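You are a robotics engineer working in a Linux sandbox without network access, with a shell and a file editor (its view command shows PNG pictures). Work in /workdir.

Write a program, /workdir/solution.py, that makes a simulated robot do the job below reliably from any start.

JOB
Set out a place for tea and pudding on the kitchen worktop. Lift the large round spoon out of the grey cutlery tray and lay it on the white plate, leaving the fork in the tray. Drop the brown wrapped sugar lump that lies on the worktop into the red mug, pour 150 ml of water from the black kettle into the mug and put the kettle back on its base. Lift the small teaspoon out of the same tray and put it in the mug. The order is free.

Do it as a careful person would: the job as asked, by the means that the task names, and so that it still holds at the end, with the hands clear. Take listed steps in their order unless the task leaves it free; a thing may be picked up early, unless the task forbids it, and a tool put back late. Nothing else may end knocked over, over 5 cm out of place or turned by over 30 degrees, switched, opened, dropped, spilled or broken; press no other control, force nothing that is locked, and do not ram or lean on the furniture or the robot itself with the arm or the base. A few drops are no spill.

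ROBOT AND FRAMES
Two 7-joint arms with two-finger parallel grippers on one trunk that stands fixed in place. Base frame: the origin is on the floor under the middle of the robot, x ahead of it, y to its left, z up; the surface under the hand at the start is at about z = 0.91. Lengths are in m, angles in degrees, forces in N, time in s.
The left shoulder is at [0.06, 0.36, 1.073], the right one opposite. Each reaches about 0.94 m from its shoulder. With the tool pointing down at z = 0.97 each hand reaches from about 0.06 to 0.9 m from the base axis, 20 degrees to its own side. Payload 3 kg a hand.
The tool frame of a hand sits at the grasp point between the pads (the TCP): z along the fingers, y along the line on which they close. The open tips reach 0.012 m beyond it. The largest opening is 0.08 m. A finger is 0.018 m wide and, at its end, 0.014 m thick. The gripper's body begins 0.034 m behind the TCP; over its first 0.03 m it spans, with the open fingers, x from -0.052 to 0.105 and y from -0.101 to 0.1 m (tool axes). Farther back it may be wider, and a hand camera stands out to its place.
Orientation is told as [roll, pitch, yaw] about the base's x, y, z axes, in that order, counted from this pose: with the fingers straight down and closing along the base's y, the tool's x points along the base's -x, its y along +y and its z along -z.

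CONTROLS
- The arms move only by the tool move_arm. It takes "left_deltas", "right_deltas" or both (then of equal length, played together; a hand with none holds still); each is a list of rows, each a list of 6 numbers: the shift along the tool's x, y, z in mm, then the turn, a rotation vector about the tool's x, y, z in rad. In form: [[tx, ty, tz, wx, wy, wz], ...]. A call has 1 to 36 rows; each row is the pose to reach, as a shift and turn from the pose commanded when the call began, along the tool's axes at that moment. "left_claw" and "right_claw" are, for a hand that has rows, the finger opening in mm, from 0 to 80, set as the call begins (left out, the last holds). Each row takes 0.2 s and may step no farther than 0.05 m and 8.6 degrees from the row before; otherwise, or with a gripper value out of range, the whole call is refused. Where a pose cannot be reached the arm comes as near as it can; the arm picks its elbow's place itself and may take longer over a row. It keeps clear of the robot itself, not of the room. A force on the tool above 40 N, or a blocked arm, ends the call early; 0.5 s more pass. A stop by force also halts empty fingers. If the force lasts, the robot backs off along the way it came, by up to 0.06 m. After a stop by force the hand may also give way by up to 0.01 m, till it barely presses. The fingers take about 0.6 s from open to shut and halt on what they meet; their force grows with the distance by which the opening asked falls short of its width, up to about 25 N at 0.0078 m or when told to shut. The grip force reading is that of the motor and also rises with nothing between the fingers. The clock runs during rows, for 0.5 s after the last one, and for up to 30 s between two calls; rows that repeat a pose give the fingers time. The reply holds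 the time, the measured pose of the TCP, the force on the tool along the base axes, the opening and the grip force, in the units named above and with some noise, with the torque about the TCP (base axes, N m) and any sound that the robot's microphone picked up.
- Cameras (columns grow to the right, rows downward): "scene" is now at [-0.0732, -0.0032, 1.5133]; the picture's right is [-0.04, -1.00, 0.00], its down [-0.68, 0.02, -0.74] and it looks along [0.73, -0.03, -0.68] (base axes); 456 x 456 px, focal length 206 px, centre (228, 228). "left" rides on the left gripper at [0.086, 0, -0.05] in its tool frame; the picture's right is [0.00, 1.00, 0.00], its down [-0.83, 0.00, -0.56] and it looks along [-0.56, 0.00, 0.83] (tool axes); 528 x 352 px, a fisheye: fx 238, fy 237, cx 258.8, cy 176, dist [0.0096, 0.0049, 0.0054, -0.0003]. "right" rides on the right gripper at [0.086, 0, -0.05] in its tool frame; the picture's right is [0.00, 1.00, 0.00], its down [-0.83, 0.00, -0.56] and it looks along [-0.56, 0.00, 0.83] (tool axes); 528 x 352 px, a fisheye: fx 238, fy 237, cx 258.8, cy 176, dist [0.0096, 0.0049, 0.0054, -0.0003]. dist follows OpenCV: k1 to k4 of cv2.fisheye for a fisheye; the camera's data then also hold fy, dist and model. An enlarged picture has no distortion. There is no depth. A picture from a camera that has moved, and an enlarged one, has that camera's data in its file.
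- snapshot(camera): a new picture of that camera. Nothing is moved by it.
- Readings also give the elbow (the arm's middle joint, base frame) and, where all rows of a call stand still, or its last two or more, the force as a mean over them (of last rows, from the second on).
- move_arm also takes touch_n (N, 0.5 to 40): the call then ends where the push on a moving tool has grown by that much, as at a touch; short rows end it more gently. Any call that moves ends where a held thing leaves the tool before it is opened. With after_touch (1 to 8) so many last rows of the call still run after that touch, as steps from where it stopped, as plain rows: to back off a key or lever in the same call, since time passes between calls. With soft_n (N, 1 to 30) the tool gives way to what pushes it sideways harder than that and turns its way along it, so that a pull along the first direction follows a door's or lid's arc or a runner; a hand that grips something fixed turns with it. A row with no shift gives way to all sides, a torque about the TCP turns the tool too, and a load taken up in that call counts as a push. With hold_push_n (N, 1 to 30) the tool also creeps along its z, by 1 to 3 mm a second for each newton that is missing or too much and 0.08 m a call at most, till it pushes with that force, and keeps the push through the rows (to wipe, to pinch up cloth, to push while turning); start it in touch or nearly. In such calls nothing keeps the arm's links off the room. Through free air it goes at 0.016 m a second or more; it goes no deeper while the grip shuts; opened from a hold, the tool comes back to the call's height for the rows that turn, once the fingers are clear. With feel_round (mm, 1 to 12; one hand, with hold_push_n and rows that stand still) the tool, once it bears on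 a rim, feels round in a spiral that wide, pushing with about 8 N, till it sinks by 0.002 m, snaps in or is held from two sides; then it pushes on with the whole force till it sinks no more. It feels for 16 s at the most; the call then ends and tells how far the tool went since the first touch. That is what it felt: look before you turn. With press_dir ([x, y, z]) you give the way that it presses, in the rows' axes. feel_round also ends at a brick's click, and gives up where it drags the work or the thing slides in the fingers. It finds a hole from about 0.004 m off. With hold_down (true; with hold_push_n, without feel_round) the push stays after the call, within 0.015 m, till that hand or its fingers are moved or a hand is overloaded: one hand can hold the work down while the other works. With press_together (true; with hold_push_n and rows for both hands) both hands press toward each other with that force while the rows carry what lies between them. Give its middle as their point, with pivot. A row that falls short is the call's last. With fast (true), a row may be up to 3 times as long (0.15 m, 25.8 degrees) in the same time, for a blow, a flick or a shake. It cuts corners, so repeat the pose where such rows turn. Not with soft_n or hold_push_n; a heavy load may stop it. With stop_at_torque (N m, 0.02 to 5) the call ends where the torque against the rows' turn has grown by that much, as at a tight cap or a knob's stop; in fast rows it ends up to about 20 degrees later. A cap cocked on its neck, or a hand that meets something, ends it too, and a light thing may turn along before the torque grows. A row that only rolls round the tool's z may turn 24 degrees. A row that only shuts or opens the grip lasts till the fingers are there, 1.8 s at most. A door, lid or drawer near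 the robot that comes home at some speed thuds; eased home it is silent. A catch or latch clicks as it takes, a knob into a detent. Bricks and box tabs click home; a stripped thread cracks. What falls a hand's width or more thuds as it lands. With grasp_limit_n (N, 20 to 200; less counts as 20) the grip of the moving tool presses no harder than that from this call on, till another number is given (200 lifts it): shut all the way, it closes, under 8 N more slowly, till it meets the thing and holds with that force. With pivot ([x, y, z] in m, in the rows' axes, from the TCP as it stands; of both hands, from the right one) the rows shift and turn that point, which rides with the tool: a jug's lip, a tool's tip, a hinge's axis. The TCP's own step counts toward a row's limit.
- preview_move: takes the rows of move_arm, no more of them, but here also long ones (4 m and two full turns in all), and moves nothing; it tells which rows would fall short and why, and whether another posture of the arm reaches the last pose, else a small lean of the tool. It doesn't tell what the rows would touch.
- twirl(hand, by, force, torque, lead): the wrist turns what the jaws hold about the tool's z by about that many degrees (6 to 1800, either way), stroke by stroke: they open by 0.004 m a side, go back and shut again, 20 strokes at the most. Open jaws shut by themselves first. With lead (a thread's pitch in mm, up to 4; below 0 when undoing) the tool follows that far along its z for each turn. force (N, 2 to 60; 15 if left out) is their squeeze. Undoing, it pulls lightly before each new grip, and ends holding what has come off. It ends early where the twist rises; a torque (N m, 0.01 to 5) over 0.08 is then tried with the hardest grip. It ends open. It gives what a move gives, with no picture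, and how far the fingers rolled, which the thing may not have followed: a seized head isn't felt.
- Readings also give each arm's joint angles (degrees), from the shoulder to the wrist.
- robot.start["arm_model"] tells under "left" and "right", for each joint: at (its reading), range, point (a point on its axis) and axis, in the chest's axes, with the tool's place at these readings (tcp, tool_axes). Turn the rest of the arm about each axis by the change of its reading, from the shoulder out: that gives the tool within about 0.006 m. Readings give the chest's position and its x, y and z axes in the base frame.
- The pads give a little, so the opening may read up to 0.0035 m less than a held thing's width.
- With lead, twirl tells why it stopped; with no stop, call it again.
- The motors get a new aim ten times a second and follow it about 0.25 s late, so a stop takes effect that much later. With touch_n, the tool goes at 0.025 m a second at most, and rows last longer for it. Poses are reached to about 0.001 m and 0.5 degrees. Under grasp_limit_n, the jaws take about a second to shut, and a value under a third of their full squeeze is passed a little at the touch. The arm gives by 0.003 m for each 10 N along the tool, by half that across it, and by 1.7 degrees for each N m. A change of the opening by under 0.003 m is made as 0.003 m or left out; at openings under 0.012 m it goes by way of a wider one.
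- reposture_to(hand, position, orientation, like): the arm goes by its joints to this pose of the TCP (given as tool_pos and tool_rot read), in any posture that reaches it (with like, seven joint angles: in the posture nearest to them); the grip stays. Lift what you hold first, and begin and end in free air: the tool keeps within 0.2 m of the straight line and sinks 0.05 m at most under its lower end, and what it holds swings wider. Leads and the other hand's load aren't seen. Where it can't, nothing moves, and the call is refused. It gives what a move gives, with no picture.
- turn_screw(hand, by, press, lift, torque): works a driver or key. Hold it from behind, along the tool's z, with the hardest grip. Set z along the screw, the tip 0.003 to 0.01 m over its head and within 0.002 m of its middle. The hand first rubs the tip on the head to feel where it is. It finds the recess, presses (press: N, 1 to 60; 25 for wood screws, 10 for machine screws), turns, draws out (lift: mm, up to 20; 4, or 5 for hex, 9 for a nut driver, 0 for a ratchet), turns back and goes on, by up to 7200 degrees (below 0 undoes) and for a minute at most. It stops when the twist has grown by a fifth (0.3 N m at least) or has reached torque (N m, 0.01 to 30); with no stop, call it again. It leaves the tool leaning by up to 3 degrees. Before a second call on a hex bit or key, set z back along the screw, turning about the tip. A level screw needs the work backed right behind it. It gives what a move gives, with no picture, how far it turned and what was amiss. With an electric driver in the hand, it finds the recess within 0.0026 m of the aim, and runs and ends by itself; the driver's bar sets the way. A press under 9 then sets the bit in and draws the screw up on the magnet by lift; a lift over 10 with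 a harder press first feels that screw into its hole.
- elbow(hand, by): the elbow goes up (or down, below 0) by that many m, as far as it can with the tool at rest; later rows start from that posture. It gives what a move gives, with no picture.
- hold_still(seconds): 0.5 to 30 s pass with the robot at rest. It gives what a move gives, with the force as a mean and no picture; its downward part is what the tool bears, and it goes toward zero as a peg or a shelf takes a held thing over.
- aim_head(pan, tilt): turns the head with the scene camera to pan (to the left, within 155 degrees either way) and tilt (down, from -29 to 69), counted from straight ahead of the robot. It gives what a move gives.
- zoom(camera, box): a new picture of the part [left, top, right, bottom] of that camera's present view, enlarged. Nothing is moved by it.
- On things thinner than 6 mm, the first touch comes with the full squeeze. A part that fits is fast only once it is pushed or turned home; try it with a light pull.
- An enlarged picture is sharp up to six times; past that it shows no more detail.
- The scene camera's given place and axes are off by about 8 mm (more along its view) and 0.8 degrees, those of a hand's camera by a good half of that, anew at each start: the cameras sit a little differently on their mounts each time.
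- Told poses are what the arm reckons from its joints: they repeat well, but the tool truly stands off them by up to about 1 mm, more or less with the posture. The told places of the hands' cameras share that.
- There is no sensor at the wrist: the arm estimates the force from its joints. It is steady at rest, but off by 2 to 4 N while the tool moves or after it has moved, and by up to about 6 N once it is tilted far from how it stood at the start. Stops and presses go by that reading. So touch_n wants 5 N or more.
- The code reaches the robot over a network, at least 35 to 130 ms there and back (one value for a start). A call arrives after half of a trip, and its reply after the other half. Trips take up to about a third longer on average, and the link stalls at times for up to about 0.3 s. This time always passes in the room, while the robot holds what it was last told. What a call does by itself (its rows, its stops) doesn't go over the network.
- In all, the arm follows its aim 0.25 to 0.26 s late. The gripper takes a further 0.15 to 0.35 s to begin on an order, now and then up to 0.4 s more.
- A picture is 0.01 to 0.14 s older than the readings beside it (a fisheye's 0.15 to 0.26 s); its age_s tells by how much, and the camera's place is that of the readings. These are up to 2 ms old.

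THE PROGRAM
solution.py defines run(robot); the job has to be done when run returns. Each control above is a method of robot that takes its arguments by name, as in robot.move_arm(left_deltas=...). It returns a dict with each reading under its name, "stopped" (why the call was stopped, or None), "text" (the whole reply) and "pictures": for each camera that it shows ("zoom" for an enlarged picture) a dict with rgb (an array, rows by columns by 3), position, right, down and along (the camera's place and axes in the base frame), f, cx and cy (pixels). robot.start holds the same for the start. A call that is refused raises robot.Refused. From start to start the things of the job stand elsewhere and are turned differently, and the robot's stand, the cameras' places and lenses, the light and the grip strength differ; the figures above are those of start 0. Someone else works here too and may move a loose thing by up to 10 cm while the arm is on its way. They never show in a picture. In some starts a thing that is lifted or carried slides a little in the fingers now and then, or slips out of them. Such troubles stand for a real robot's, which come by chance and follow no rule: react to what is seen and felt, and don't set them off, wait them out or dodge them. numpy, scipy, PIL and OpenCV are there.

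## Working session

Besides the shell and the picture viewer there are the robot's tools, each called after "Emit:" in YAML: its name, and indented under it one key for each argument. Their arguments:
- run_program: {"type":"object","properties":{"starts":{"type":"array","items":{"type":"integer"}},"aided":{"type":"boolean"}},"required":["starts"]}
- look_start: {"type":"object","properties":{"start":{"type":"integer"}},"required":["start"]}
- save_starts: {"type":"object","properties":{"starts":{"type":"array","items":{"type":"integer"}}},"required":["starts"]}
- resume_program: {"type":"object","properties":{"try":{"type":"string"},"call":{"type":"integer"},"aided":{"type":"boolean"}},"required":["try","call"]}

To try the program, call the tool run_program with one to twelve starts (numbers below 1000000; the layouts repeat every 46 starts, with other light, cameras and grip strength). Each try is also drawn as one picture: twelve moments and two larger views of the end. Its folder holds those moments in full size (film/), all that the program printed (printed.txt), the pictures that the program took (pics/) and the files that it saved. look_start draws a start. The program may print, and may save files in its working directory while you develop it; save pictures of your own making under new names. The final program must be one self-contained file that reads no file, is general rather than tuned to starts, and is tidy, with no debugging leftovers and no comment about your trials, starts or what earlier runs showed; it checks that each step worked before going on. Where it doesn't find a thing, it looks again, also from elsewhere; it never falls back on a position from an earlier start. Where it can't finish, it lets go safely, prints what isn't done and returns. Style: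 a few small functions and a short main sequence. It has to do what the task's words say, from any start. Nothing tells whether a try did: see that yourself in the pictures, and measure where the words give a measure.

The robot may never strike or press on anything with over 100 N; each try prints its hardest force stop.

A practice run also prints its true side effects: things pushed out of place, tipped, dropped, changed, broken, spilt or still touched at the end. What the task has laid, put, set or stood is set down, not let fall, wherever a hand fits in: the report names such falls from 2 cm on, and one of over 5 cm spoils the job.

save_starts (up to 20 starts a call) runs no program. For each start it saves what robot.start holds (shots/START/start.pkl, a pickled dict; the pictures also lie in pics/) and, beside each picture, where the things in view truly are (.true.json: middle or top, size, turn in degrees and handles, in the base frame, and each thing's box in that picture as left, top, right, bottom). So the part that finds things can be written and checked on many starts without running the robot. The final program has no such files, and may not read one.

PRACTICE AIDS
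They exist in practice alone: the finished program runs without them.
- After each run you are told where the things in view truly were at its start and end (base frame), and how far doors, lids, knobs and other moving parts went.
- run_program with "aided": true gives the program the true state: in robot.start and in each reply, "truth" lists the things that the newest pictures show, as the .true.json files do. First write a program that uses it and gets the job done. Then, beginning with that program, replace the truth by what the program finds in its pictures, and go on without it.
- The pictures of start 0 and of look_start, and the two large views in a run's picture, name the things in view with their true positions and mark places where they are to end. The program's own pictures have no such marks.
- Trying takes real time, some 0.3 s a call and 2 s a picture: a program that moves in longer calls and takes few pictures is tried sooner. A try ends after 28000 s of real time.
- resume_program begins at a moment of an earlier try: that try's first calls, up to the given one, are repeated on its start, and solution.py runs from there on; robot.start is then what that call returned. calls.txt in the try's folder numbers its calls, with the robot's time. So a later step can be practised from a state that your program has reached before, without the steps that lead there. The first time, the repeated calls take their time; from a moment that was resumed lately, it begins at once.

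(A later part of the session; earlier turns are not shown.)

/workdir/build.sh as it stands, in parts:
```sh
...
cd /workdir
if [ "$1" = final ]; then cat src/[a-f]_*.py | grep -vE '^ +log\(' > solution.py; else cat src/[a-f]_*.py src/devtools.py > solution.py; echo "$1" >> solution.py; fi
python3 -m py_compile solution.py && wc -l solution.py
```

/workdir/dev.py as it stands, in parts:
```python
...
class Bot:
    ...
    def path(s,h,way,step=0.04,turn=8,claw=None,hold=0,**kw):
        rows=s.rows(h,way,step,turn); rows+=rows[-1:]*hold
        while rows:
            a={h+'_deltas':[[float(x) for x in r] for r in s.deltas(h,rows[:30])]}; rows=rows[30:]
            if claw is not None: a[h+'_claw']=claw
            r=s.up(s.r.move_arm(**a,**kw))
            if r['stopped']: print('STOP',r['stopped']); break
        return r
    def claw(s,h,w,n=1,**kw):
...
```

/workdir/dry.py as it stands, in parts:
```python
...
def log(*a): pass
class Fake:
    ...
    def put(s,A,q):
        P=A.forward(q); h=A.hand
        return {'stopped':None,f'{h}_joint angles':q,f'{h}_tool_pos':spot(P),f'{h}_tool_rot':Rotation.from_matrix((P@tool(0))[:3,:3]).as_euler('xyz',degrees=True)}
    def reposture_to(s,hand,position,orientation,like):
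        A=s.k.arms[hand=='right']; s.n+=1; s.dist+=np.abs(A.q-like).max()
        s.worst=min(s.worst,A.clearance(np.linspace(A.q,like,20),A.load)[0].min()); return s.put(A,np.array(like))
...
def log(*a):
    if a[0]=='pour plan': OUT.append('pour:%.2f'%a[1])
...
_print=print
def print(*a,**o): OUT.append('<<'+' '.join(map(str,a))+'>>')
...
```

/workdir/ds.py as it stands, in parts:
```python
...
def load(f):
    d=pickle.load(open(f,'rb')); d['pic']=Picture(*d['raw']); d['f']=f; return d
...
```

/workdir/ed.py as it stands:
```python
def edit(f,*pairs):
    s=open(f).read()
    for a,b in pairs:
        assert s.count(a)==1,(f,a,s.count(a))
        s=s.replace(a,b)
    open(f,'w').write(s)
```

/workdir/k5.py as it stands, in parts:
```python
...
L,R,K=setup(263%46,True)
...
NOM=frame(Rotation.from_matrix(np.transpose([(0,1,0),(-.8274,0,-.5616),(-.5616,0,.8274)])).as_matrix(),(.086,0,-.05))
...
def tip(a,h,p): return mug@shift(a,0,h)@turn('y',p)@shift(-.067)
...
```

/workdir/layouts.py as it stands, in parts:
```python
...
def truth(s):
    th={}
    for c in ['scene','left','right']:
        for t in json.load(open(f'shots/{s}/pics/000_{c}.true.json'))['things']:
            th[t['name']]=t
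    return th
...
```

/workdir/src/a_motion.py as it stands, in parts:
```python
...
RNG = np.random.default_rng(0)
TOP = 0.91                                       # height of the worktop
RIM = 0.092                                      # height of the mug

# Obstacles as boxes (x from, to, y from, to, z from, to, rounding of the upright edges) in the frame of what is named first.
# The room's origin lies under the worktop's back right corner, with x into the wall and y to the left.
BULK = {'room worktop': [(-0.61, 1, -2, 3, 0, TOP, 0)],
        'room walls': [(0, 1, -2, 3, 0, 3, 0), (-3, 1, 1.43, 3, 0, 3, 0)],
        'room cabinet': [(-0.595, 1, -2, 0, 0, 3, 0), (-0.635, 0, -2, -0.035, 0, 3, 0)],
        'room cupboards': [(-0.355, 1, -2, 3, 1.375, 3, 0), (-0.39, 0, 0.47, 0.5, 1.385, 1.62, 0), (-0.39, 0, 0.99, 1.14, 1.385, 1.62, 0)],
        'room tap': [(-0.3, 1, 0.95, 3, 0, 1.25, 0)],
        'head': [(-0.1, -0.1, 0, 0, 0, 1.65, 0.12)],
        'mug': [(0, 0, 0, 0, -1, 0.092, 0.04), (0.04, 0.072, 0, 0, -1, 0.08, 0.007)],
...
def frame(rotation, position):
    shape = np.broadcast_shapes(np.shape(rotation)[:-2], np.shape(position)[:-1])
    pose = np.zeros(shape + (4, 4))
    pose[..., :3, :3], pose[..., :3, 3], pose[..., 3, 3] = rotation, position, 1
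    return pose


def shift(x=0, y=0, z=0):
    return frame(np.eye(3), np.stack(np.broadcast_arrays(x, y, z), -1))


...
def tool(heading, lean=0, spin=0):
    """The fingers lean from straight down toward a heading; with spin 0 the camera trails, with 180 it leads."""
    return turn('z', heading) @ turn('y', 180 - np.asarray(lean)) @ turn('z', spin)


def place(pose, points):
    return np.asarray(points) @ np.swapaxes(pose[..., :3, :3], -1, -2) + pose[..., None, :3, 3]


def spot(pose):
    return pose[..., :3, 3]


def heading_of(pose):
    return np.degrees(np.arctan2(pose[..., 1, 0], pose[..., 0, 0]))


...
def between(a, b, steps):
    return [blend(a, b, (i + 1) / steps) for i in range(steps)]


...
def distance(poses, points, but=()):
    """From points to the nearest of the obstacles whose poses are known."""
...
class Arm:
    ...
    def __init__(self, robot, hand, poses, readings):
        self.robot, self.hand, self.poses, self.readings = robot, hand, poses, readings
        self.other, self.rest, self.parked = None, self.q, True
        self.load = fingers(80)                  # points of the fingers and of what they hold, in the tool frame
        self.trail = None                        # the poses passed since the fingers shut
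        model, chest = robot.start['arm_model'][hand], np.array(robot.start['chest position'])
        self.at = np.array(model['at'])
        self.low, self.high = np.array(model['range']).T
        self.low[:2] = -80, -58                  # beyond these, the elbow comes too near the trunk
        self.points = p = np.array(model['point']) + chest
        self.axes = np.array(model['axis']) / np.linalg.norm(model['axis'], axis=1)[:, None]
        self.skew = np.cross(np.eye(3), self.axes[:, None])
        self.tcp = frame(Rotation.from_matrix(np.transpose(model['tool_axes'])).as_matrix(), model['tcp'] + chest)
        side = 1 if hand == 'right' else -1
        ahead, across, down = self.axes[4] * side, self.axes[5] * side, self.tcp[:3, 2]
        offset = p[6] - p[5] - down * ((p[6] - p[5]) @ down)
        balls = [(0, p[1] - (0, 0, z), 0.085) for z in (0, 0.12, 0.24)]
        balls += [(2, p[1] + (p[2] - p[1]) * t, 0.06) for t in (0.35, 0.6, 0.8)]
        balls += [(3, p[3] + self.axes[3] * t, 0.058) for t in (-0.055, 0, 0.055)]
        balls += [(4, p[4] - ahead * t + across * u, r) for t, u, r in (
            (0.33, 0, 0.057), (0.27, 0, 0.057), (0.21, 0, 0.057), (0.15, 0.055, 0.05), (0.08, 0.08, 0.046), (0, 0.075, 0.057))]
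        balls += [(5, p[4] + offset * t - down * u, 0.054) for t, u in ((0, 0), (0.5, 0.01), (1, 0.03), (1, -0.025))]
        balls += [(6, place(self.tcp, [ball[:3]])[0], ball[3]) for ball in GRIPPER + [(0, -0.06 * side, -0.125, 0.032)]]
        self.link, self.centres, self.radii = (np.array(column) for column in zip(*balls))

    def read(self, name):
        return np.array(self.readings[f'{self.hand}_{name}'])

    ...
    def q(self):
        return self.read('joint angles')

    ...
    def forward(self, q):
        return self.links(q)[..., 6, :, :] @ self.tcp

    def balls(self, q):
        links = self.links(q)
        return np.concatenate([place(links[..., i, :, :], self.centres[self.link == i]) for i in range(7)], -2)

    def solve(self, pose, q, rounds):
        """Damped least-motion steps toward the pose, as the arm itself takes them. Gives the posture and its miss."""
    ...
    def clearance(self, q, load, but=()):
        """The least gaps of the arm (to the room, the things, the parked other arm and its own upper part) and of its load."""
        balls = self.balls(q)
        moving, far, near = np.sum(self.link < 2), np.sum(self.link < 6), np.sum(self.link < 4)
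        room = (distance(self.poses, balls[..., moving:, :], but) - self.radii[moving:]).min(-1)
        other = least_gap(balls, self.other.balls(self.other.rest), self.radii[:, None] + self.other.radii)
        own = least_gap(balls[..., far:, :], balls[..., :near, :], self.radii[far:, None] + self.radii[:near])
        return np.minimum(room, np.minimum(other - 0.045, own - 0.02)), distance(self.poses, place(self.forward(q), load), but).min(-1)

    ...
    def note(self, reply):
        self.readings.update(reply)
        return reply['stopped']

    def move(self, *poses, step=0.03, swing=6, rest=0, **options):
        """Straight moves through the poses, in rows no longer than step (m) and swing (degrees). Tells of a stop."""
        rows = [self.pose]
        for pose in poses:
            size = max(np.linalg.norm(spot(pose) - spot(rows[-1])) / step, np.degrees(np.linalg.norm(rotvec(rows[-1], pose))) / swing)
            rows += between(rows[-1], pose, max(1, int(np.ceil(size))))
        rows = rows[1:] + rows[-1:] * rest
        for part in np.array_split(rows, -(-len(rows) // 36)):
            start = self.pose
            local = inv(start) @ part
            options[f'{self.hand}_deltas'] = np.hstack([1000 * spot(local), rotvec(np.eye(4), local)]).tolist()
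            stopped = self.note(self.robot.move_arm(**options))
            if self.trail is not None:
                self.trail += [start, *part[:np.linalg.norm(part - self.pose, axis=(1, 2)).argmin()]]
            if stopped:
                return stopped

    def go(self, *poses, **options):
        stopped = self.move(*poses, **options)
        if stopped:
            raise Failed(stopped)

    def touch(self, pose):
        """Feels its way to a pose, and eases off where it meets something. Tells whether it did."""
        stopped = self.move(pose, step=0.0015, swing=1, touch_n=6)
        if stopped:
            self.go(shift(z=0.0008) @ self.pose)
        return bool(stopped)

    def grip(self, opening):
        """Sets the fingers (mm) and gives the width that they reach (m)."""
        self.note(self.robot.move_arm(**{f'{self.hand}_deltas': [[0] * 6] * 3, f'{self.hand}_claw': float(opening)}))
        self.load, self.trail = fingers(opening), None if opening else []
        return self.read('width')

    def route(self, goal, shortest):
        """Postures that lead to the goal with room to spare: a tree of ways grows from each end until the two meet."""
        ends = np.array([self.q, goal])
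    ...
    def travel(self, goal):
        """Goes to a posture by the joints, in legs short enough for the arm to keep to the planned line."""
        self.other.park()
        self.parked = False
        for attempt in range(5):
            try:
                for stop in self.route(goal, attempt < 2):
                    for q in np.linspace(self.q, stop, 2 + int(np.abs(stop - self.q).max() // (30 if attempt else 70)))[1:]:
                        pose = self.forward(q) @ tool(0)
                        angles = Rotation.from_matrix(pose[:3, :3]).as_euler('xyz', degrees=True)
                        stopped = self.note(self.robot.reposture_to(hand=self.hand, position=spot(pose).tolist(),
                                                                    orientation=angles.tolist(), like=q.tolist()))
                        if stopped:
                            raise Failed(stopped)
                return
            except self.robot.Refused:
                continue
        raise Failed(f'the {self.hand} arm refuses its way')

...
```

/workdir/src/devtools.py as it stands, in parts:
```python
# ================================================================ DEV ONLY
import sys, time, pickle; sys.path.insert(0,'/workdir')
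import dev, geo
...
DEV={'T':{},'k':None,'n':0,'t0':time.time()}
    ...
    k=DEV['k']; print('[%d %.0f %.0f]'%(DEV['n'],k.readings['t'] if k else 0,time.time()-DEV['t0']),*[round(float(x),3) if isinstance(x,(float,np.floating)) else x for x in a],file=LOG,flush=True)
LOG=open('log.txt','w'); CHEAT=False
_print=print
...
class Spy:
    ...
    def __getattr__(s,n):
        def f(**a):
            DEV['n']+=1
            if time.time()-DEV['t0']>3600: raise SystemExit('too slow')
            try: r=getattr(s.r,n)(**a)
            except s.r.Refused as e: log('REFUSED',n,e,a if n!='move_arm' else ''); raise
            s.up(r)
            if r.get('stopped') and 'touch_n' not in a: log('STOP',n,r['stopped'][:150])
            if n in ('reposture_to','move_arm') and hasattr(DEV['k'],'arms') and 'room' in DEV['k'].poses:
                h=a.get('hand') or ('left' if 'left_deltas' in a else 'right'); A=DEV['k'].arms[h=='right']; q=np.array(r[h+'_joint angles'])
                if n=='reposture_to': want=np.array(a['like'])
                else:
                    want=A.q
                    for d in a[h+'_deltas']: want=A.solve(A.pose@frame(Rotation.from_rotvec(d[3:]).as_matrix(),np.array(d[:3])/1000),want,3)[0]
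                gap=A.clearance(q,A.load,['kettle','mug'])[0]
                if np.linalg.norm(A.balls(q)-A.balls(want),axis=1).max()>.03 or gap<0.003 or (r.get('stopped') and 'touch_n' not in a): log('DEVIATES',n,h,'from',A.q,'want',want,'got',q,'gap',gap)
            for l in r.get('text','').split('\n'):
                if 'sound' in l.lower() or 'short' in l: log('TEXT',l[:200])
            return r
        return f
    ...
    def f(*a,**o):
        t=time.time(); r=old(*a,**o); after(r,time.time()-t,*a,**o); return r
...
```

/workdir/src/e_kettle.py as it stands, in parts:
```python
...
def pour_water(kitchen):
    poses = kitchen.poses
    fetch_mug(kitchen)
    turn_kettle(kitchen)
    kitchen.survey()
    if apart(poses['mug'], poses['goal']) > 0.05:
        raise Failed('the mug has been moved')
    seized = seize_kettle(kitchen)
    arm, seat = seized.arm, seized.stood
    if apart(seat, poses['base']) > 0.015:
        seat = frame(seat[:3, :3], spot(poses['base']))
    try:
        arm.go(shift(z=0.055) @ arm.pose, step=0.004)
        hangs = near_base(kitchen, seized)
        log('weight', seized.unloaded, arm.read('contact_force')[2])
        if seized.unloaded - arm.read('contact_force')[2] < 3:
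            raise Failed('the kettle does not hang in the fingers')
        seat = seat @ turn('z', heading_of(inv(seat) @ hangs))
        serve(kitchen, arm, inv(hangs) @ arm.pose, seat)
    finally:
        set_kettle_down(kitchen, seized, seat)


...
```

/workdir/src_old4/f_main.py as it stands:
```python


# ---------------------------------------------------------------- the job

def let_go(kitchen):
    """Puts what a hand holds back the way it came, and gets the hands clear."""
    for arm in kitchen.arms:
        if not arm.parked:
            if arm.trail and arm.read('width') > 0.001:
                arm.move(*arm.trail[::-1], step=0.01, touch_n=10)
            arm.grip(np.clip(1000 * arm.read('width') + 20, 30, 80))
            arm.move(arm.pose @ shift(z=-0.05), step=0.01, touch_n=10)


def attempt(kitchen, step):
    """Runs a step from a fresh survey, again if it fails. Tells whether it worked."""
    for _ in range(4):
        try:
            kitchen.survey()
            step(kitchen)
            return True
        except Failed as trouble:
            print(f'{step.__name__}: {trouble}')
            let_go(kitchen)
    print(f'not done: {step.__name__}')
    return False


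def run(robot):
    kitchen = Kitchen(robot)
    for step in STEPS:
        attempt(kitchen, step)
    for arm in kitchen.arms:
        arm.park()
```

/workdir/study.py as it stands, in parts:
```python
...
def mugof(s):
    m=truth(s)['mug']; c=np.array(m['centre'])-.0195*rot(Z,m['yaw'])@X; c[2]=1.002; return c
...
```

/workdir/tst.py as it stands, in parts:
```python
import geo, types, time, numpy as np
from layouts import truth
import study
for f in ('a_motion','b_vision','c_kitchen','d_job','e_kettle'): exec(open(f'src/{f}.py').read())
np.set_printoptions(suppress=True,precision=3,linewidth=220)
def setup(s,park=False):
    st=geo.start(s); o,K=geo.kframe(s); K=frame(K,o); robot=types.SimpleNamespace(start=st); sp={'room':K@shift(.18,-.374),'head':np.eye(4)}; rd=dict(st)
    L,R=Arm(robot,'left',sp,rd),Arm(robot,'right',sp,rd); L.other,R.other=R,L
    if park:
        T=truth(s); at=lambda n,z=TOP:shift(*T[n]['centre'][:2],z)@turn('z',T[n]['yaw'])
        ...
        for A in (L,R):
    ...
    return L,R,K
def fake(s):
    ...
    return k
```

```bash
cd /workdir; export OMP_NUM_THREADS=1 OPENBLAS_NUM_THREADS=1; cat >> k5.py <<'E'
print('=====')
qv=q
for p in between(now,view,20): qv=R.solve(p,qv,4)[0]
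qq=qv
for P in [tip(.03,RIM+.03,45),tip(.005,RIM+.02,70),tip(.01,.06,70),tip(.015,.022,70)]:
    qq,m=R.solve(P@grasp,qq,4); g=distance(room,R.balls(qq))-R.radii; print(qq.round(),'miss %.4f gap %.3f'%(m,g[3:].min()),g[3:].argmin()+3)
for n in ('272_right','275_right'):
    c=json.load(open(f'runs/050_start263/pics/{n}.json')); P=frame(Rotation.from_matrix(np.transpose([c['right'],c['down'],c['along']])).as_matrix(),c['position'])@inv(NOM); print(spot(P),P[:3,2],P[:3,0])
E
python3 k5.py | sed -n '/=====/,$p'; grep -h DEVIATES runs/04[0-9]*/log.txt runs/05*/log.txt | awk '{print $5, $NF}' | sort | awk '{printf "%s:%s ",$1,$2}'; grep -c DEVIATES runs/04[0-9]*/log.txt runs/05*/log.txt | awk -F: '$2>0' | tr '\n' ' '
```

```text
=====
[  77.   -1.  -61.  109.   16.   97. -147.] miss 0.0005 gap 0.002 17
[  58.   30.  -62.   87.   40.  133. -164.] miss 0.0003 gap -0.023 14
[  58.   34.  -61.   91.   40.  128. -168.] miss 0.0000 gap 0.031 14
[  57.   37.  -59.   93.   41.  125. -170.] miss 0.0000 gap 0.071 14
[0.481 0.266 1.019] [ 0.256  0.007 -0.967] [0.967 0.011 0.256]
[0.496 0.266 0.955] [ 0.254  0.004 -0.967] [0.967 0.011 0.255]
move_arm:-0.001 move_arm:-0.001 move_arm:-0.001 move_arm:-0.002 move_arm:-0.003 move_arm:-0.004 move_arm:-0.004 move_arm:0.001 move_arm:0.003 move_arm:0.003 move_arm:0.019 move_arm:0.031 move_arm:0.032 move_arm:0.033 move_arm:0.036 move_arm:0.051 move_arm:0.053 move_arm:0.054 move_arm:0.054 move_arm:0.059 move_arm:0.06 move_arm:0.06 move_arm:0.061 move_arm:0.063 move_arm:0.067 move_arm:0.067 move_arm:0.068 move_arm:0.07 move_arm:0.074 move_arm:0.102 reposture_to:0.045 reposture_to:0.052 reposture_to:0.072 runs/040_start12/log.txt:1 runs/040_start31/log.txt:1 runs/042_start12/log.txt:2 runs/042_start30/log.txt:1 runs/042_start36/log.txt:1 runs/043_start10/log.txt:1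 runs/043_start11/log.txt:1 runs/043_start14/log.txt:5 runs/043_start25/log.txt:5 runs/043_start8/log.txt:1 runs/047_start19/log.txt:1 runs/047_start20/log.txt:2 runs/048_start20/log.txt:1 runs/049_start16/log.txt:1 runs/049_start19/log.txt:1 runs/053_start137/log.txt:6 runs/053_start45/log.txt:2 
```

```bash
cd /workdir; export OMP_NUM_THREADS=1 OPENBLAS_NUM_THREADS=1; rm -rf src_old6; cp -r src src_old6; sed -n 40,100p dry.py; PYTHONPATH=. python3 - <<'E'
from ed import edit
edit('src/a_motion.py',
("""RIM = 0.092                                      # height of the mug
""","""RIM = 0.092                                      # height of the mug
SPARE = 0.012                                    # margin round the furniture
"""),
("""        'room walls': [(0, 1, -2, 3, 0, 3, 0), (-3, 1, 1.43, 3, 0, 3, 0)],
        'room cabinet': [(-0.595, 1, -2, 0, 0, 3, 0), (-0.635, 0, -2, -0.035, 0, 3, 0)],
        'room cupboards': [(-0.355, 1, -2, 3, 1.375, 3, 0), (-0.39, 0, 0.47, 0.5, 1.385, 1.62, 0), (-0.39, 0, 0.99, 1.14, 1.385, 1.62, 0)],
        'room tap': [(-0.3, 1, 0.95, 3, 0, 1.25, 0)],
""","""        'room walls': [(0, 1, -2, 3, 0, 3, SPARE), (-3, 1, 1.43, 3, 0, 3, SPARE)],
        'room cabinet': [(-0.595, 1, -2, 0, 0, 3, SPARE), (-0.635, 0, -2, -0.035, 0, 3, SPARE)],
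        'room cupboards': [(-0.355, 1, -2, 3, 1.375 - SPARE, 3, SPARE)]
        + [(-0.39, 0, *handle, 1.385 - SPARE, 1.62, SPARE) for handle in ((0.47, 0.5), (0.99, 1.14))],
        'room tap': [(-0.3, 1, 0.95, 3, 0, 1.25, SPARE)],
"""),
("""        self.readings.update(reply)
        return reply['stopped']

""","""        self.readings.update(reply)
        for line in reply['text'].splitlines():
            if 'leant' in line:
                print(line)
        return reply['stopped']

    def reposture(self, pose, q):
        angles = Rotation.from_matrix((pose @ tool(0))[:3, :3]).as_euler('xyz', degrees=True)
        return self.note(self.robot.reposture_to(hand=self.hand, position=spot(pose).tolist(), orientation=angles.tolist(), like=q.tolist()))

    def foresee(self, rows, q):
        \"\"\"The postures at the present pose and along the rows when begun near q, their misses, and the gaps that the links keep.\"\"\"
        steps = [(q, 0)]
        for pose in (self.pose, *rows):
            steps.append(self.solve(pose, steps[-1][0], 3))
        postures, misses = map(np.array, zip(*steps[1:]))
        gaps = distance(self.poses, self.balls(postures), ['kettle handle']) - self.radii
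        return postures, misses, gaps[..., (self.link > 1) & (self.link < 6)].min(-1)

    def swerve(self, rows):
        \"\"\"Swings the elbow a little, with the tool at rest, if that leaves more room along the rows. Tells whether it did.\"\"\"
        postures, misses, gaps = self.foresee(rows, self.q + np.vstack([np.zeros(7), RNG.normal(0, 7, (30, 7))]))
        room = (gaps - 5 * misses).min(0)
        log('swerve', self.hand, room[0], room.max(), postures[0, room.argmax()] - self.q)
        try:
            return room.max() > room[0] + 0.001 and not self.reposture(self.pose, postures[0, room.argmax()])
        except self.robot.Refused:
            return False

    def stretch(self, rows):
        \"\"\"How many of the rows are safe in one call. The arm picks its postures itself, and strays from the foreseen ones as it goes.\"\"\"
        for swerves in range(9):
            postures, _, gaps = self.foresee(rows, self.q)
            if gaps[1:].min() > 0 or swerves == 8 or not self.swerve(rows):
                break
        strayed = 3e-4 * np.linalg.norm(postures[:-1] - postures[0], axis=1)
        log('FORESEE', self.hand, len(rows), gaps[0], gaps.min(), (gaps[1:] - strayed).min())
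        return np.append(gaps[1:] - strayed < min(-0.004, gaps[0] - 0.0005), True).argmax()

"""),
("""        for part in np.array_split(rows, -(-len(rows) // 36)):
            start = self.pose
""","""        while rows:
            count = self.stretch(rows[:36])
            if not count:
                return f'the {self.hand} arm has no room to go on'
            start, part, rows = self.pose, np.array(rows[:count]), rows[count:]
"""),
("""                        pose = self.forward(q) @ tool(0)
                        angles = Rotation.from_matrix(pose[:3, :3]).as_euler('xyz', degrees=True)
                        stopped = self.note(self.robot.reposture_to(hand=self.hand, position=spot(pose).tolist(),
                                                                    orientation=angles.tolist(), like=q.tolist()))
""","""                        stopped = self.reposture(self.forward(q), q)
"""))
edit('src/e_kettle.py',("""    try:
        arm.go(shift(z=0.055) @ arm.pose, step=0.004)
""","""    del poses['kettle']
    try:
        arm.go(shift(z=0.055) @ arm.pose, step=0.004)
"""))
E
grep -n "poses\['kettle'\]\|'kettle' .*in poses\|'kettle' not in" src/[a-f]_*.py | cut -c1-150
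```

```text
Kitchen.survey=survey
fit=lambda p,n,pose,*a,**o:(pose,1)
def in_hand(arm,p,g,slide=0):
    if sys._getframe(1).f_code.co_name=='pour_water': return BAR@turn('z',YAW)@inv(BAR)@g
    return rocked(K_.g) if sys._getframe(1).f_code.co_name=='gauge' else g
locate_kettle=lambda p,pts:(K_.poses['kettle'],1)
def near_base(k,z): return z.arm.pose@inv(BAR@turn('z',YAW)@inv(BAR)@z.grasp) if sys._getframe(1).f_code.co_name=='pour_water' or spot(z.arm.pose@inv(z.grasp))[2]>SEAT+.004 else sys._getframe(1).f_locals['seat']
def sugar_in_mug(k): k.find('mug'); return 'sugar' not in k.poses
_pour=pour
def pour(k,arm,g,*a): k.g=g; _pour(k,arm,g,*a)
water=lambda *a: min(150,K_.volume+30*(sys._getframe(2).f_locals['dry']>88))
_rel=release
def release(arm,*a):
    n=sys._getframe(1).f_code.co_name
    if n=='stand_teaspoon': K_.tea=np.degrees(np.arctan2(-arm.pose[1,2],-arm.pose[0,2]))
    if n=='lay_spoon': K_.laid=1
    _rel(arm,*a)
locate=lambda *a:(K_.poses['plate'],K_.laid)
def log(*a):
    if a[0]=='pour plan': OUT.append('pour:%.2f'%a[1])
_ch=Kitchen.choose
def choose(k,*a,**o):
    M[:]=[]; r=_ch(k,*a,**o); n=a[0].replace('the ','').replace('handle ','').replace(' kettle','').replace(' ','_')
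    if max(M)<1.25 or len(M)>2 or n in('pour','turn','lift'): OUT.append(f"{n}:{r[2].hand[0]}{max(M):.2f}{'+'*((len(M)-1)//2)}")
    return r
M=[]; _pl=Arm.plan
def plan(*a,**o): r=_pl(*a,**o); M.append(r[0]); return r
Arm.plan=plan
Kitchen.choose=choose
_rt=Arm.route; RT=[]
def route(A,g,sh):
    t=time.time()
    try: r=_rt(A,g,sh)
    except Failed:
        OUT.append(f'ROUTE {A.hand} {A.q.round().tolist()} {g.round().tolist()} {np.array(A.clearance(np.array([A.q,g]),A.load)).round(3).tolist()}'); raise
    RT.append(time.time()-t); return r
Arm.route=route
_print=print
def print(*a,**o): OUT.append('<<'+' '.join(map(str,a))+'>>')
STEPS[1]=(drop_sugar,sugar_in_mug)
STEPS=eval(sys.argv[2]) if len(sys.argv)>2 else STEPS
import os; VERB=os.environ.get('VERB')
for s in eval(sys.argv[1]):
    OUT=[]; BAD={}; RT[:]=[0]; t=time.time(); L,R,K=setup(s,True); P=L.poses; del P['base']
    K_=k=Kitchen.__new__(Kitchen); k.arms=[L,R]; k.poses=P; k.readings=L.readings; k.robot=Fake(k); k.tea=None; k.volume=0; k.laid=0; YAW=float(os.environ.get('YAW',RNG.uniform(-8,8)))
    for A in (L,R): A.robot=k.robot; del A.go, A.travel; A.note(k.robot.put(A,A.rest))
    _K=Kitchen; Kitchen=type('K',(),{'__new__':lambda c,r:k,'find':_K.find,'survey':survey,'get_ready':lambda k:True,'park':survey})
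    try: run(None)
    except Exception: OUT.append(traceback.format_exc()[-600:])
    Kitchen=_K
    _print('goal',spot(inv(P['room'])@P.get('goal',np.eye(4))).round(3),'off',apart(P['mug'],P.get('home',P['mug'])).round(3),s,*dict.fromkeys(OUT),BAD or '',f'| yaw {YAW:.0f} legs {k.robot.n} {k.robot.dist:.0f} worst {k.robot.worst:.3f} {time.time()-t:.0f}s route {sum(RT):.0f} max {max(RT):.1f}',flush=True)
src/c_kitchen.py:88:        if 'kettle' not in self.poses:
src/e_kettle.py:74:    return (heading_of(poses['kettle']) - heading_of(poses['room'])) % 360
src/e_kettle.py:78:    return shift(*spot(poses['kettle'])) @ turn('z', heading_of(poses['room']) + azimuth)
src/e_kettle.py:84:    known = [spot(poses['kettle'])] if 'kettle' in poses else []
src/e_kettle.py:89:            poses['kettle'] = pose
src/e_kettle.py:120:    kitchen.poses['kettle'] = on_base(kitchen.poses, azimuth(kitchen.poses) + part)
src/e_kettle.py:166:    (aside, *_), q, arm = kitchen.choose('lift the kettle', lambda *values: lift_path(poses, poses['kettle'], *values),
src/e_kettle.py:170:    arm.go(poses['kettle'] @ reaching(aside), step=0.008, touch_n=12)
src/e_kettle.py:174:    arm.go(poses['kettle'] @ shift(z=-0.005) @ hanging(aside), step=0.002)
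src/e_kettle.py:176:    stood, _ = fit([picture], 'kettle', poses['kettle'], (0.002, 0.002, 0, 8), 0.005, about=BAR)
src/e_kettle.py:243:        kitchen.poses['kettle'] = near_base(kitchen, seized)
src/e_kettle.py:244:        log('stands', spot(inv(seat) @ kitchen.poses['kettle']) * 1000, np.degrees(rotvec(seat, kitchen.poses['kettle'])))
src/e_kettle.py:245:        if np.linalg.norm(spot(kitchen.poses['kettle']) - spot(seat)) < 0.009:
src/e_kettle.py:279:    del poses['kettle']
src/e_kettle.py:296:        return apart(kitchen.poses['kettle'], kitchen.poses['base']) < 0.02
```

```bash
cd /workdir; export OMP_NUM_THREADS=1 OPENBLAS_NUM_THREADS=1; PYTHONPATH=. python3 - <<'E'
from ed import edit
edit('dry.py',("return {'stopped':None,","return {'stopped':None,'text':'',"),
("""    if a[0]=='pour plan': OUT.append('pour:%.2f'%a[1])
""","""    fr=sys._getframe(); names=[]
    while fr: names.append(fr.f_code.co_name); fr=fr.f_back
    who=[n for n in names if n not in ('log','swerve','stretch','move','go','touch')][0]
    if a[0]=='swerve': OUT.append('SWERVE:%s:%.3f>%.3f'%(who,a[2],a[3]))
    if a[0]=='FORESEE' and a[5]<-.004: OUT.append('cut:%s'%who)
"""))
edit('src/devtools.py',("""def log(*a):
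""","""def log(*a):
    if a[0]=='FORESEE':
        DEV['least']=min(DEV.get('least',1),a[4])
        if a[5]>0.004: return
        a=(*a,[f.function for f in __import__('inspect').stack(0)[3:6]])
"""),
("""                if 'sound' in l.lower() or 'short' in l: log('TEXT',l[:200])
""","""                if 'sound' in l.lower() or 'short' in l or (n in ('move_arm','reposture_to') and l.strip() and not re.match(r'(t:|left_|right_|chest|head pan|stops so far|(left|right) joints allow|stopped in row)',l)): log('TEXT',n,l[:200])
"""),("import sys, time, pickle;","import re, sys, time, pickle;"),
("""                gap=A.clearance(q,A.load,['kettle','mug'])[0]
""","""                gap=A.clearance(q,A.load,['kettle','mug'])[0]
                if n=='move_arm' and not r.get('stopped'): _print(DEV['n'],h,'%.1f %.4f'%(np.linalg.norm(want-A.q),np.linalg.norm(A.balls(q)-A.balls(want),axis=1).max()),*A.q,*want.round(1),*q,file=STRAY,flush=True)
"""),("LOG=open('log.txt','w');","LOG=open('log.txt','w'); STRAY=open('stray.txt','w');"))
E
timeout 570 python3 dry.py "[33,45,6,31]" 2>&1 | cut -c1-900
```

```text
goal [-0.33   0.155  0.91 ] off 0.004 33 pour:r1.54 turn:r1.11++ cut:stroke turn:l1.58 lift:r1.53 teaspoon:r1.23 cut:stand_teaspoon  | yaw 4 legs 80 3003 worst 0.017 50s route 1 max 0.2
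goal [-0.515  0.038  0.91 ] off 0.0 45 <<no arm can handle the mug>> <<not done: pour water>> <<no arm can handle the sugar>> <<not done: drop sugar>> <<no arm can handle the teaspoon>> SWERVE:let_go:-0.003>-0.003 cut:let_go <<not done: stand teaspoon>> {'safely': (0.0, -0.003)} | yaw -5 legs 200 7965 worst -0.003 481s route 3 max 0.1
```

```bash
cd /workdir; export OMP_NUM_THREADS=1 OPENBLAS_NUM_THREADS=1; PYTHONPATH=. python3 - <<'E'
from ed import edit
edit('src/a_motion.py',
("""SPARE = 0.012                                    # margin round the furniture
""",""),
("""        'room walls': [(0, 1, -2, 3, 0, 3, SPARE), (-3, 1, 1.43, 3, 0, 3, SPARE)],
        'room cabinet': [(-0.595, 1, -2, 0, 0, 3, SPARE), (-0.635, 0, -2, -0.035, 0, 3, SPARE)],
        'room cupboards': [(-0.355, 1, -2, 3, 1.375 - SPARE, 3, SPARE)]
        + [(-0.39, 0, *handle, 1.385 - SPARE, 1.62, SPARE) for handle in ((0.47, 0.5), (0.99, 1.14))],
        'room tap': [(-0.3, 1, 0.95, 3, 0, 1.25, SPARE)],
""","""        'room walls': [(0, 1, -2, 3, 0, 3, 0), (-3, 1, 1.43, 3, 0, 3, 0)],
        'room cabinet': [(-0.595, 1, -2, 0, 0, 3, 0), (-0.635, 0, -2, -0.035, 0, 3, 0)],
        'room cupboards': [(-0.355, 1, -2, 3, 1.375, 3, 0), (-0.39, 0, 0.47, 0.5, 1.385, 1.62, 0), (-0.39, 0, 0.99, 1.14, 1.385, 1.62, 0)],
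        'room tap': [(-0.3, 1, 0.95, 3, 0, 1.25, 0)],
"""),
("""        self.link, self.centres, self.radii = (np.array(column) for column in zip(*balls))
""","""        self.link, self.centres, self.radii = (np.array(column) for column in zip(*balls))
        self.padded = self.radii + 0.012 * (self.link < 6)       # the links' places are less sure than the gripper's
"""),
("but) - self.radii[moving:]).min(-1)","but) - self.padded[moving:]).min(-1)"),
("['kettle handle']) - self.radii\n","['kettle handle']) - self.padded\n"))
E
(python3 dry.py "[45,6,31,33,42,16,29,41,43,44]" > mine/dry1.txt 2>&1 &) ; sleep 420; cut -c1-900 mine/dry1.txt
```

```text
goal [-0.515  0.038  0.91 ] off 0.149 45 mug:l1.02++ pour:l1.45 turn:l1.30 turn:l1.47 lift:l1.46 sugar:l1.05++ teaspoon:l1.19++ <<no arm can handle the mug>> <<not done: return mug>>  | yaw 4 legs 135 5139 worst 0.017 257s route 1 max 0.1
goal [-0.563  0.072  0.91 ] off 0.007 6 pour:l1.50 turn:l1.21 turn:l1.56 lift:l1.48 teaspoon:l1.24  | yaw 5 legs 71 2743 worst 0.011 39s route 1 max 0.1
```

```bash
cd /workdir; grep -h "choose" runs/053_start45/log.txt runs/053_start137/log.txt | grep -v view | cut -c1-220; cut -c1-900 mine/dry1.txt; ps aux | grep dry.py | head -3
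```

```text
[20 27 96] choose handle the mug left [0.88, -0.04, -0.02, -0.04, -0.02, -0.04] [106.48, 49.74, 0.78, -90.47, 0.02, 0.01, 0.04] 54s
[32 71 122] choose carry the mug on left [1.25] [16.97, 0.0, 0.03, -0.03] 2s
[49 99 174] choose pour left [1.47, -0.19] [208.42, 23.16, 237.41, -1.0, -0.13, -0.1, 0.06] 11s
[49 99 225] choose turn the kettle left [-0.09, -0.3, -0.07, -0.3, -0.06, -0.3, 1.31, -0.27] [-39.98, 91.09, 57.22, -1.0] 3s
[70 181 306] choose turn the kettle left [1.17, -0.26, 1.22, -0.26] [-48.71, 23.05, 58.25, 3.13, 0.35] 13s
[93 235 358] choose lift the kettle left [1.41, -0.23] [28.21, 222.06, -1.0, -0.12, -0.01, 0.01] 5s
[105 263 385] choose carry the kettle on left [1.56] [234.49, -1.0, -0.12, 0.0, 0.02] 3s
[220 462 1097] choose handle the sugar left [1.03, -0.11, 1.13, -0.11, 1.05, -0.11] [-99.04, -30.52, 0.0, -170.58, -16.62, 0.03, 0.05, 0.0] 26s
[232 500 1122] choose carry the sugar on left [1.47] [152.38, -11.76, 0.02, 0.01, 0.03] 1s
[252 530 1182] choose handle the teaspoon left [-0.04, -0.12, -0.04, -0.11, 1.17, -0.12] [-0.03, 0.0, 0.37, 179.97, 70.19, 0.02, 0.05, 0.03] 25s
[265 571 1213] choose carry the teaspoon on left [1.43] [-173.41, 73.29, 0.1, -0.07, 0.02] 0s
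[290 623 1281] choose handle the mug right [0.96, 1.0, 1.04, 0.96, 1.03, 1.05] [136.67, 37.42, 0.86, 139.57, 0.02, -0.02, -0.03] 15s
[304 663 1308] choose carry the mug on right [1.31] [152.95, 0.01, -0.02, 0.01] 0s
[326 698 1347] choose handle the spoon left [1.35, -0.09] [0.01, -0.0, 1.2, -0.95, -58.02, 0.04, 0.0] 3s
[337 720 1364] choose carry the spoon on left [1.57] [-57.26, -0.0, 0.01] 1s
[20 27 87] choose handle the mug right [0.9, 1.1, 0.96, 1.07, 1.02, 1.04] [129.42, 44.83, 0.3, 166.9, 0.0, -0.04, 0.04] 47s
[33 74 113] choose carry the mug on right [1.49] [178.2, 0.0, -0.03, 0.03] 2s
[54 110 172] choose pour left [1.44, -0.19] [199.51, 26.39, 240.0, -1.0, -0.14, -0.07, 0.06] 13s
[54 110 219] choose turn the kettle left [-0.06, -0.29, -0.06, -0.29, -0.04, -0.29, 1.31, -0.27] [-40.0, 95.28, 58.71, -0.24] 9s
[75 192 317] choose turn the kettle left [-0.03, -0.28, -0.03, -0.29, -0.03, -0.28, 1.31, -0.27] [-38.92, 99.04, 60.76, -0.1] 3s
[95 268 397] choose turn the kettle left [0.91, -0.28, -0.02, -0.28, -0.03, -0.28] [-24.98, 17.62, 64.95, 10.85, 0.65] 20s
[112 317 451] choose turn the kettle left [1.06, -0.27, -0.02, -0.27, 0.98, -0.27] [-65.7, 15.38, 63.16, 7.08, 0.24] 18s
[136 383 506] choose lift the kettle left [1.34, -0.21] [23.82, 233.0, -0.43, -0.14, -0.05, 0.02] 5s
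[149 410 526] choose carry the kettle on left [1.56] [233.21, -1.0, -0.1, 0.04, 0.04] 2s
[271 622 1242] choose handle the sugar left [-0.01, -0.12, -0.01, -0.11, 1.05, -0.11] [81.58, -27.97, 0.0, 180.0, -16.71, -0.11, -0.02, 0.06] 16s
[281 653 1262] choose carry the sugar on left [1.41] [-180.0, -10.04, 0.02, 0.03, 0.01] 0s
[300 681 1309] choose handle the teaspoon left [-0.04, -0.12, 1.13, -0.13, 1.15, -0.12] [-0.03, -0.0, 0.57, -151.99, 70.37, 0.08, -0.12, 0.01] 19s
[313 721 1336] choose carry the teaspoon on left [1.44] [-152.02, 71.97, 0.11, -0.09, 0.0] 0s
[346 787 1424] choose handle the teaspoon left [1.15, -0.12, -0.04, -0.13, 1.14, -0.12] [-0.03, 0.0, 0.0, -152.88, 71.68, 0.03, -0.11, 0.03] 18s
[359 827 1448] choose carry the teaspoon on left [1.39] [-152.97, 74.21, 0.03, -0.12, 0.06] 0s
[375 852 1485] choose handle the teaspoon left [-0.04, -0.12, -0.04, -0.13, 1.01, -0.12] [-0.03, 0.01, 0.07, 134.45, 70.15, 0.05, -0.08, 0.01] 19s
[389 894 1510] choose carry the teaspoon on left [1.41] [-174.37, 74.95, 0.04, -0.03, 0.01] 1s
[405 918 1548] choose handle the teaspoon left [-0.04, -0.12, 1.16, -0.12, 1.19, -0.13] [-0.03, -0.0, 0.0, -152.41, 75.52, 0.06, -0.07, 0.02] 19s
[417 958 1573] choose carry the teaspoon on left [1.44] [-150.45, 72.64, 0.08, -0.09, 0.04] 0s
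[444 1013 1636] choose handle the mug left [1.13, 1.16, 1.13, 1.13, 1.16, 1.15] [118.36, 40.71, 0.51, 158.36, 0.02, -0.02, 0.0] 16s
[455 1048 1656] choose carry the mug on left [1.48] [156.43, 0.01, -0.02, 0.01] 0s
[478 1080 1693] choose handle the spoon left [1.33, -0.09] [0.01, 0.0, 0.79, -0.76, -57.54, 0.01, -0.07] 3s
[489 1102 1711] choose carry the spoon on left [1.57] [-56.01, -0.01, 0.01] 1s
goal [-0.515  0.038  0.91 ] off 0.149 45 mug:l1.02++ pour:l1.45 turn:l1.30 turn:l1.47 lift:l1.46 sugar:l1.05++ teaspoon:l1.19++ <<no arm can handle the mug>> <<not done: return mug>>  | yaw 4 legs 135 5139 worst 0.017 257s route 1 max 0.1
goal [-0.563  0.072  0.91 ] off 0.007 6 pour:l1.50 turn:l1.21 turn:l1.56 lift:l1.48 teaspoon:l1.24  | yaw 5 legs 71 2743 worst 0.011 39s route 1 max 0.1
agent    13800  0.0  0.0   4320  2648 ?        S    18:56   0:00 grep dry.py
```

```bash
cd /workdir; export OMP_NUM_THREADS=1 OPENBLAS_NUM_THREADS=1; cut -c1-900 mine/dry1.txt | tail -n +3; pkill -f dry.py; grep -h "choose" runs/039_start31/log.txt runs/040_start31/log.txt | grep -v view | cut -c1-200; python3 - <<'E'
exec(open('tst.py').read())
for s in range(46):
    L,R,K=setup(s); T=truth(s); room=R.poses['room']
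    m=place(inv(room),[np.r_[study.mugof(s)[:2],0]])[0]
    print(s,'head %.0f'%heading_of(room),'robot',spot(inv(room))[:2].round(2),'mug',m[:2].round(3),end=' | ' if s%2==0 else '\n')
E
```

```text
[23 28 43] choose handle the mug right [-0.1, 1.18, -0.1, 1.2, -0.1, 1.2] [112.4, -33.37, -0.5, 0.0, 0.0, 0.01, 0.01] 17s
[47 80 82] choose handle the mug right [-0.12, 1.21] [115.66, -27.24, -0.06, 0.01, -0.0, -0.04, 0.05] 2s
[58 100 98] choose carry the mug on right [1.39] [-0.0, -0.0, -0.01, 0.02] 0s
[90 149 175] choose pour right [-0.08, 1.15, -0.08, 1.16, -0.08, 1.16] [137.78, -7.89, 94.43, -0.21, 0.0, -0.02, 0.05] 35s
[90 149 189] choose turn the kettle right [-0.06, 1.0, -0.05, 0.98, -0.06, 1.02] [-29.6, 32.57, 46.22, 0.23, 0.19] 14s
[100 199 225] choose turn the kettle right [1.22, 1.33] [-80.32, 55.29, 34.33, 14.83, -0.73] 2s
[110 222 249] choose turn the kettle right [1.55, 1.56] [-33.45, 53.02, 2.06, 4.41, -0.12] 2s
[147 290 332] choose lift the kettle right [-0.1, 1.17, -0.11, 0.99, -0.09, 1.17] [-8.51, 95.81, -0.16, -0.02, 0.09, 0.05] 24s
[362 692 5260] choose handle the sugar right [-0.05, 1.41] [178.19, -1.45, -0.0, -13.27, -4.7, -0.0, -0.05, 0.0] 2s
[391 736 5750] choose handle the sugar right [-0.06, 1.43] [-89.63, 8.43, 0.0, 112.94, 9.62, -0.02, 0.01, 0.03] 2s
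[402 756 5942] choose carry the sugar on right [1.49] [160.22, 5.43, -0.04, 0.01, 0.04] 0s
[425 790 6322] choose handle the teaspoon right [-0.05, 1.07, -0.05, 1.08, -0.05, 1.08] [-0.04, -0.0, 14.87, 3.46, 83.75, 0.01, 0.1, 0.01] 23s
[460 869 7065] choose handle the teaspoon right [-0.05, 1.05, -0.06, 1.09, -0.05, 1.08] [-0.04, -0.0, 13.11, 1.63, 82.29, 0.04, 0.03, 0.04] 21s
[480 923 7516] choose carry the teaspoon on right [1.16, 1.26] [33.18, 70.13, 0.08, -0.07, 0.06] 1s
[514 987 8063] choose handle the mug right [-0.09, 1.27] [122.6, -29.2, -0.76, -0.0, 0.02, -0.02, 0.04] 2s
[525 1007 8245] choose carry the mug on right [1.43] [0.0, 0.02, 0.02, -0.01] 0s
[553 1052 8696] choose handle the spoon left [1.35, 1.25] [0.01, 0.0, -1.84, -0.51, -100.85, -0.0, -0.01] 4s
[564 1078 8910] choose carry the spoon on left [1.56] [-99.9, -0.0, -0.01] 1s
[23 34 42] choose handle the mug right [-0.1, 1.2] [118.77, -35.41, -0.59, 0.0, 0.0, 0.01, 0.04] 4s
[33 54 60] choose carry the mug on right [1.43] [0.0, 0.0, -0.01, 0.01] 1s
[52 82 173] choose pour right [-0.08, 1.15, -0.08, 1.12, -0.07, 1.15] [149.42, -8.42, 91.92, -0.41, -0.03, -0.05, 0.02] 80s
[52 82 197] choose turn the kettle right [-0.05, 1.04, -0.09, 1.1, -0.06, 1.1] [-100.65, 16.63, 46.72, -0.96, -0.27] 25s
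[61 136 236] choose turn the kettle right [1.56, 1.57] [-31.41, 48.04, 4.87, 2.33, -0.3] 3s
[87 181 327] choose lift the kettle right [-0.1, 1.1, -0.09, 1.16, -0.1, 0.98] [-8.59, 94.95, -0.27, -0.03, 0.04, 0.02] 42s
[102 236 381] choose carry the kettle on right [1.13, 1.15, 1.15] [90.61, -0.53, 0.05, -0.1, 0.04] 15s
[218 451 845] choose handle the sugar right [-0.04, 1.34] [92.95, 5.03, -0.0, 80.52, 1.84, -0.01, -0.02, 0.02] 3s
[230 475 863] choose carry the sugar on right [1.47] [66.74, -15.57, 0.02, -0.01, 0.0] 1s
[253 509 926] choose handle the teaspoon right [-0.06, 1.0, -0.06, 1.07, -0.06, 1.06] [-0.04, 0.0, 15.07, 3.14, 83.77, 0.0, -0.0, 0.05] 28s
[271 571 980] choose carry the teaspoon on right [1.19, 1.21] [24.51, 72.61, 0.06, -0.04, 0.04] 3s
[310 648 1060] choose handle the mug right [-0.08, 1.26] [123.24, -25.99, -0.45, -0.0, 0.02, 0.04, -0.05] 3s
[321 668 1082] choose carry the mug on right [1.39] [-0.0, 0.02, -0.0, -0.0] 0s
0 head 0 robot [-1.04  0.41] mug [-0.346  0.117] | 1 head 0 robot [-0.89  0.46] mug [-0.383  0.247]
2 head 0 robot [-1.04  0.51] mug [-0.347  0.158] | 3 head 0 robot [-1.04  0.31] mug [-0.334  0.072]
4 head 0 robot [-0.94  0.51] mug [-0.434  0.246] | 5 head 0 robot [-0.94  0.71] mug [-0.393  0.056]
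6 head 45 robot [-1.14  0.51] mug [-0.563  0.072] | 7 head 0 robot [-1.09  0.36] mug [-0.425  0.16 ]
8 head 0 robot [-0.99  0.41] mug [-0.357  0.094] | 9 head 0 robot [-0.89  0.66] mug [-0.549  0.237]
10 head 0 robot [-1.04  0.41] mug [-0.293  0.137] | 11 head 0 robot [-1.04  0.41] mug [-0.515  0.1  ]
12 head 0 robot [-0.84  0.51] mug [-0.439  0.226] | 13 head 0 robot [-0.94  0.61] mug [-0.529  0.214]
14 head 0 robot [-0.94  0.51] mug [-0.574  0.266] | 15 head 0 robot [-0.99  0.46] mug [-0.36   0.286]
16 head 0 robot [-1.04  0.31] mug [-0.373  0.175] | 17 head 0 robot [-0.94  0.61] mug [-0.465  0.039]
18 head 0 robot [-1.04  0.41] mug [-0.517  0.236] | 19 head 0 robot [-1.04  0.41] mug [-0.349  0.187]
20 head 0 robot [-1.04  0.36] mug [-0.403  0.094] | 21 head 0 robot [-0.89  0.46] mug [-0.498  0.234]
22 head 0 robot [-0.99  0.46] mug [-0.551  0.097] | 23 head 0 robot [-1.09  0.36] mug [-0.466  0.096]
24 head 0 robot [-0.99  0.46] mug [-0.509  0.285] | 25 head 0 robot [-1.04  0.31] mug [-0.289  0.079]
26 head 0 robot [-1.04  0.41] mug [-0.397  0.284] | 27 head 0 robot [-0.89  0.46] mug [-0.439  0.287]
28 head 0 robot [-1.04  0.41] mug [-0.366  0.264] | 29 head 0 robot [-0.99  0.46] mug [-0.529  0.234]
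30 head 0 robot [-1.04  0.31] mug [-0.533  0.042] | 31 head 0 robot [-0.84  0.61] mug [-0.371  0.049]
32 head 0 robot [-0.99  0.46] mug [-0.516  0.12 ] | 33 head 0 robot [-0.99  0.46] mug [-0.33   0.155]
34 head 0 robot [-1.04  0.36] mug [-0.394  0.233] | 35 head 0 robot [-1.04  0.41] mug [-0.444  0.083]
36 head 0 robot [-0.99  0.66] mug [-0.406  0.04 ] | 37 head 0 robot [-1.04  0.36] mug [-0.414  0.276]
38 head 0 robot [-0.99  0.46] mug [-0.394  0.221] | 39 head 0 robot [-1.04  0.41] mug [-0.357  0.231]
40 head 0 robot [-0.89  0.46] mug [-0.402  0.254] | 41 head 0 robot [-1.04  0.36] mug [-0.405  0.258]
42 head 0 robot [-0.89  0.56] mug [-0.451  0.049] | 43 head 0 robot [-1.04  0.36] mug [-0.413  0.171]
44 head 0 robot [-1.04  0.36] mug [-0.388  0.218] | 45 head 45 robot [-1.14  0.71] mug [-0.515  0.038]
```

```bash
cd /workdir; export OMP_NUM_THREADS=1 OPENBLAS_NUM_THREADS=1; PYTHONPATH=. python3 - <<'E'
from ed import edit
edit('src/a_motion.py',
("""        self.padded = self.radii + 0.012 * (self.link < 6)       # the links' places are less sure than the gripper's
""",""),
("""        room = (distance(self.poses, balls[..., moving:, :], but) - self.padded[moving:]).min(-1)
""","""        gaps = distance(self.poses, balls[..., moving:, :], but) - self.radii[moving:]
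        links, gripper = gaps[..., :far - moving].min(-1), gaps[..., far - moving:].min(-1)
        room = np.minimum(np.maximum(links - 0.012, links / 2), gripper)         # the links' places are less sure
"""),
("['kettle handle']) - self.padded\n","['kettle handle']) - self.radii\n"),
("room[0] + 0.001 and","room[0] + 0.002 and"),
("if gaps[1:].min() > 0 or","if gaps[1:].min() > 0.014 or"),
("min(-0.004, gaps[0] - 0.0005)","min(0.006, gaps[0] - 0.0005)"))
edit('dry.py',("a[5]<-.004: OUT.append('cut:%s'%who)","""a[5]<.006: OUT.append('cut:%s'%who)
    if a[0]=='FORESEE' and a[4]<.016:
        A=K_.arms[a[1]=='right']; B=A.balls(sys._getframe(1).f_locals['postures']); m=(A.link>1)&(A.link<6)
        g={n:(distance(A.poses,B,[x for x in BULK if x!=n and not n.startswith(x)])-A.radii)[:,m] for n in BULK if n!='kettle handle'}; n=min(g,key=lambda n:g[n].min())
        k=(who,n.split()[-1],int(g[n].min(0).argmin()+3)); NEAR[k]=round(min(NEAR.get(k,1),float(a[4])),3)"""),
("OUT=[]; BAD={};","OUT=[]; BAD={}; NEAR={};"),("BAD or '',","BAD or '',NEAR or '',"))
edit('src/devtools.py',("if a[5]>0.004: return","if a[5]>0.006 and a[4]>0.014: return"))
E
(python3 dry.py "[31,45,33,42,36,16,17,30,12]" > mine/dry1.txt 2>&1 &) ; sleep 400; cut -c1-1200 mine/dry1.txt
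```

```text
goal [-0.371  0.049  0.91 ] off 0.006 31 mug:r1.24 pour:r1.15++ turn:r1.12++ SWERVE:stroke:0.012>0.012 cut:stroke SWERVE:release:0.014>0.014 turn:l1.54 lift:r1.17++ carry_on:r1.12+ SWERVE:pour:-0.002>-0.002 cut:pour <<the right arm has no room to go on>> turn:l1.55 lift:r0.86++ carry_on:r1.02+ teaspoon:r1.06++ carry_teaspoon_on:r1.12+ cut:stand_teaspoon SWERVE:release:0.002>0.006 SWERVE:release:0.006>0.012 SWERVE:release:0.012>0.017 mug:r0.87++  {('stroke', 'cupboards', 17): 0.012, ('release', 'cupboards', 16): 0.014, ('pour', 'cupboards', 18): -0.002, ('serve', 'cupboards', 18): 0.013} | yaw 4 legs 217 7394 worst 0.006 242s route 9 max 0.6
```

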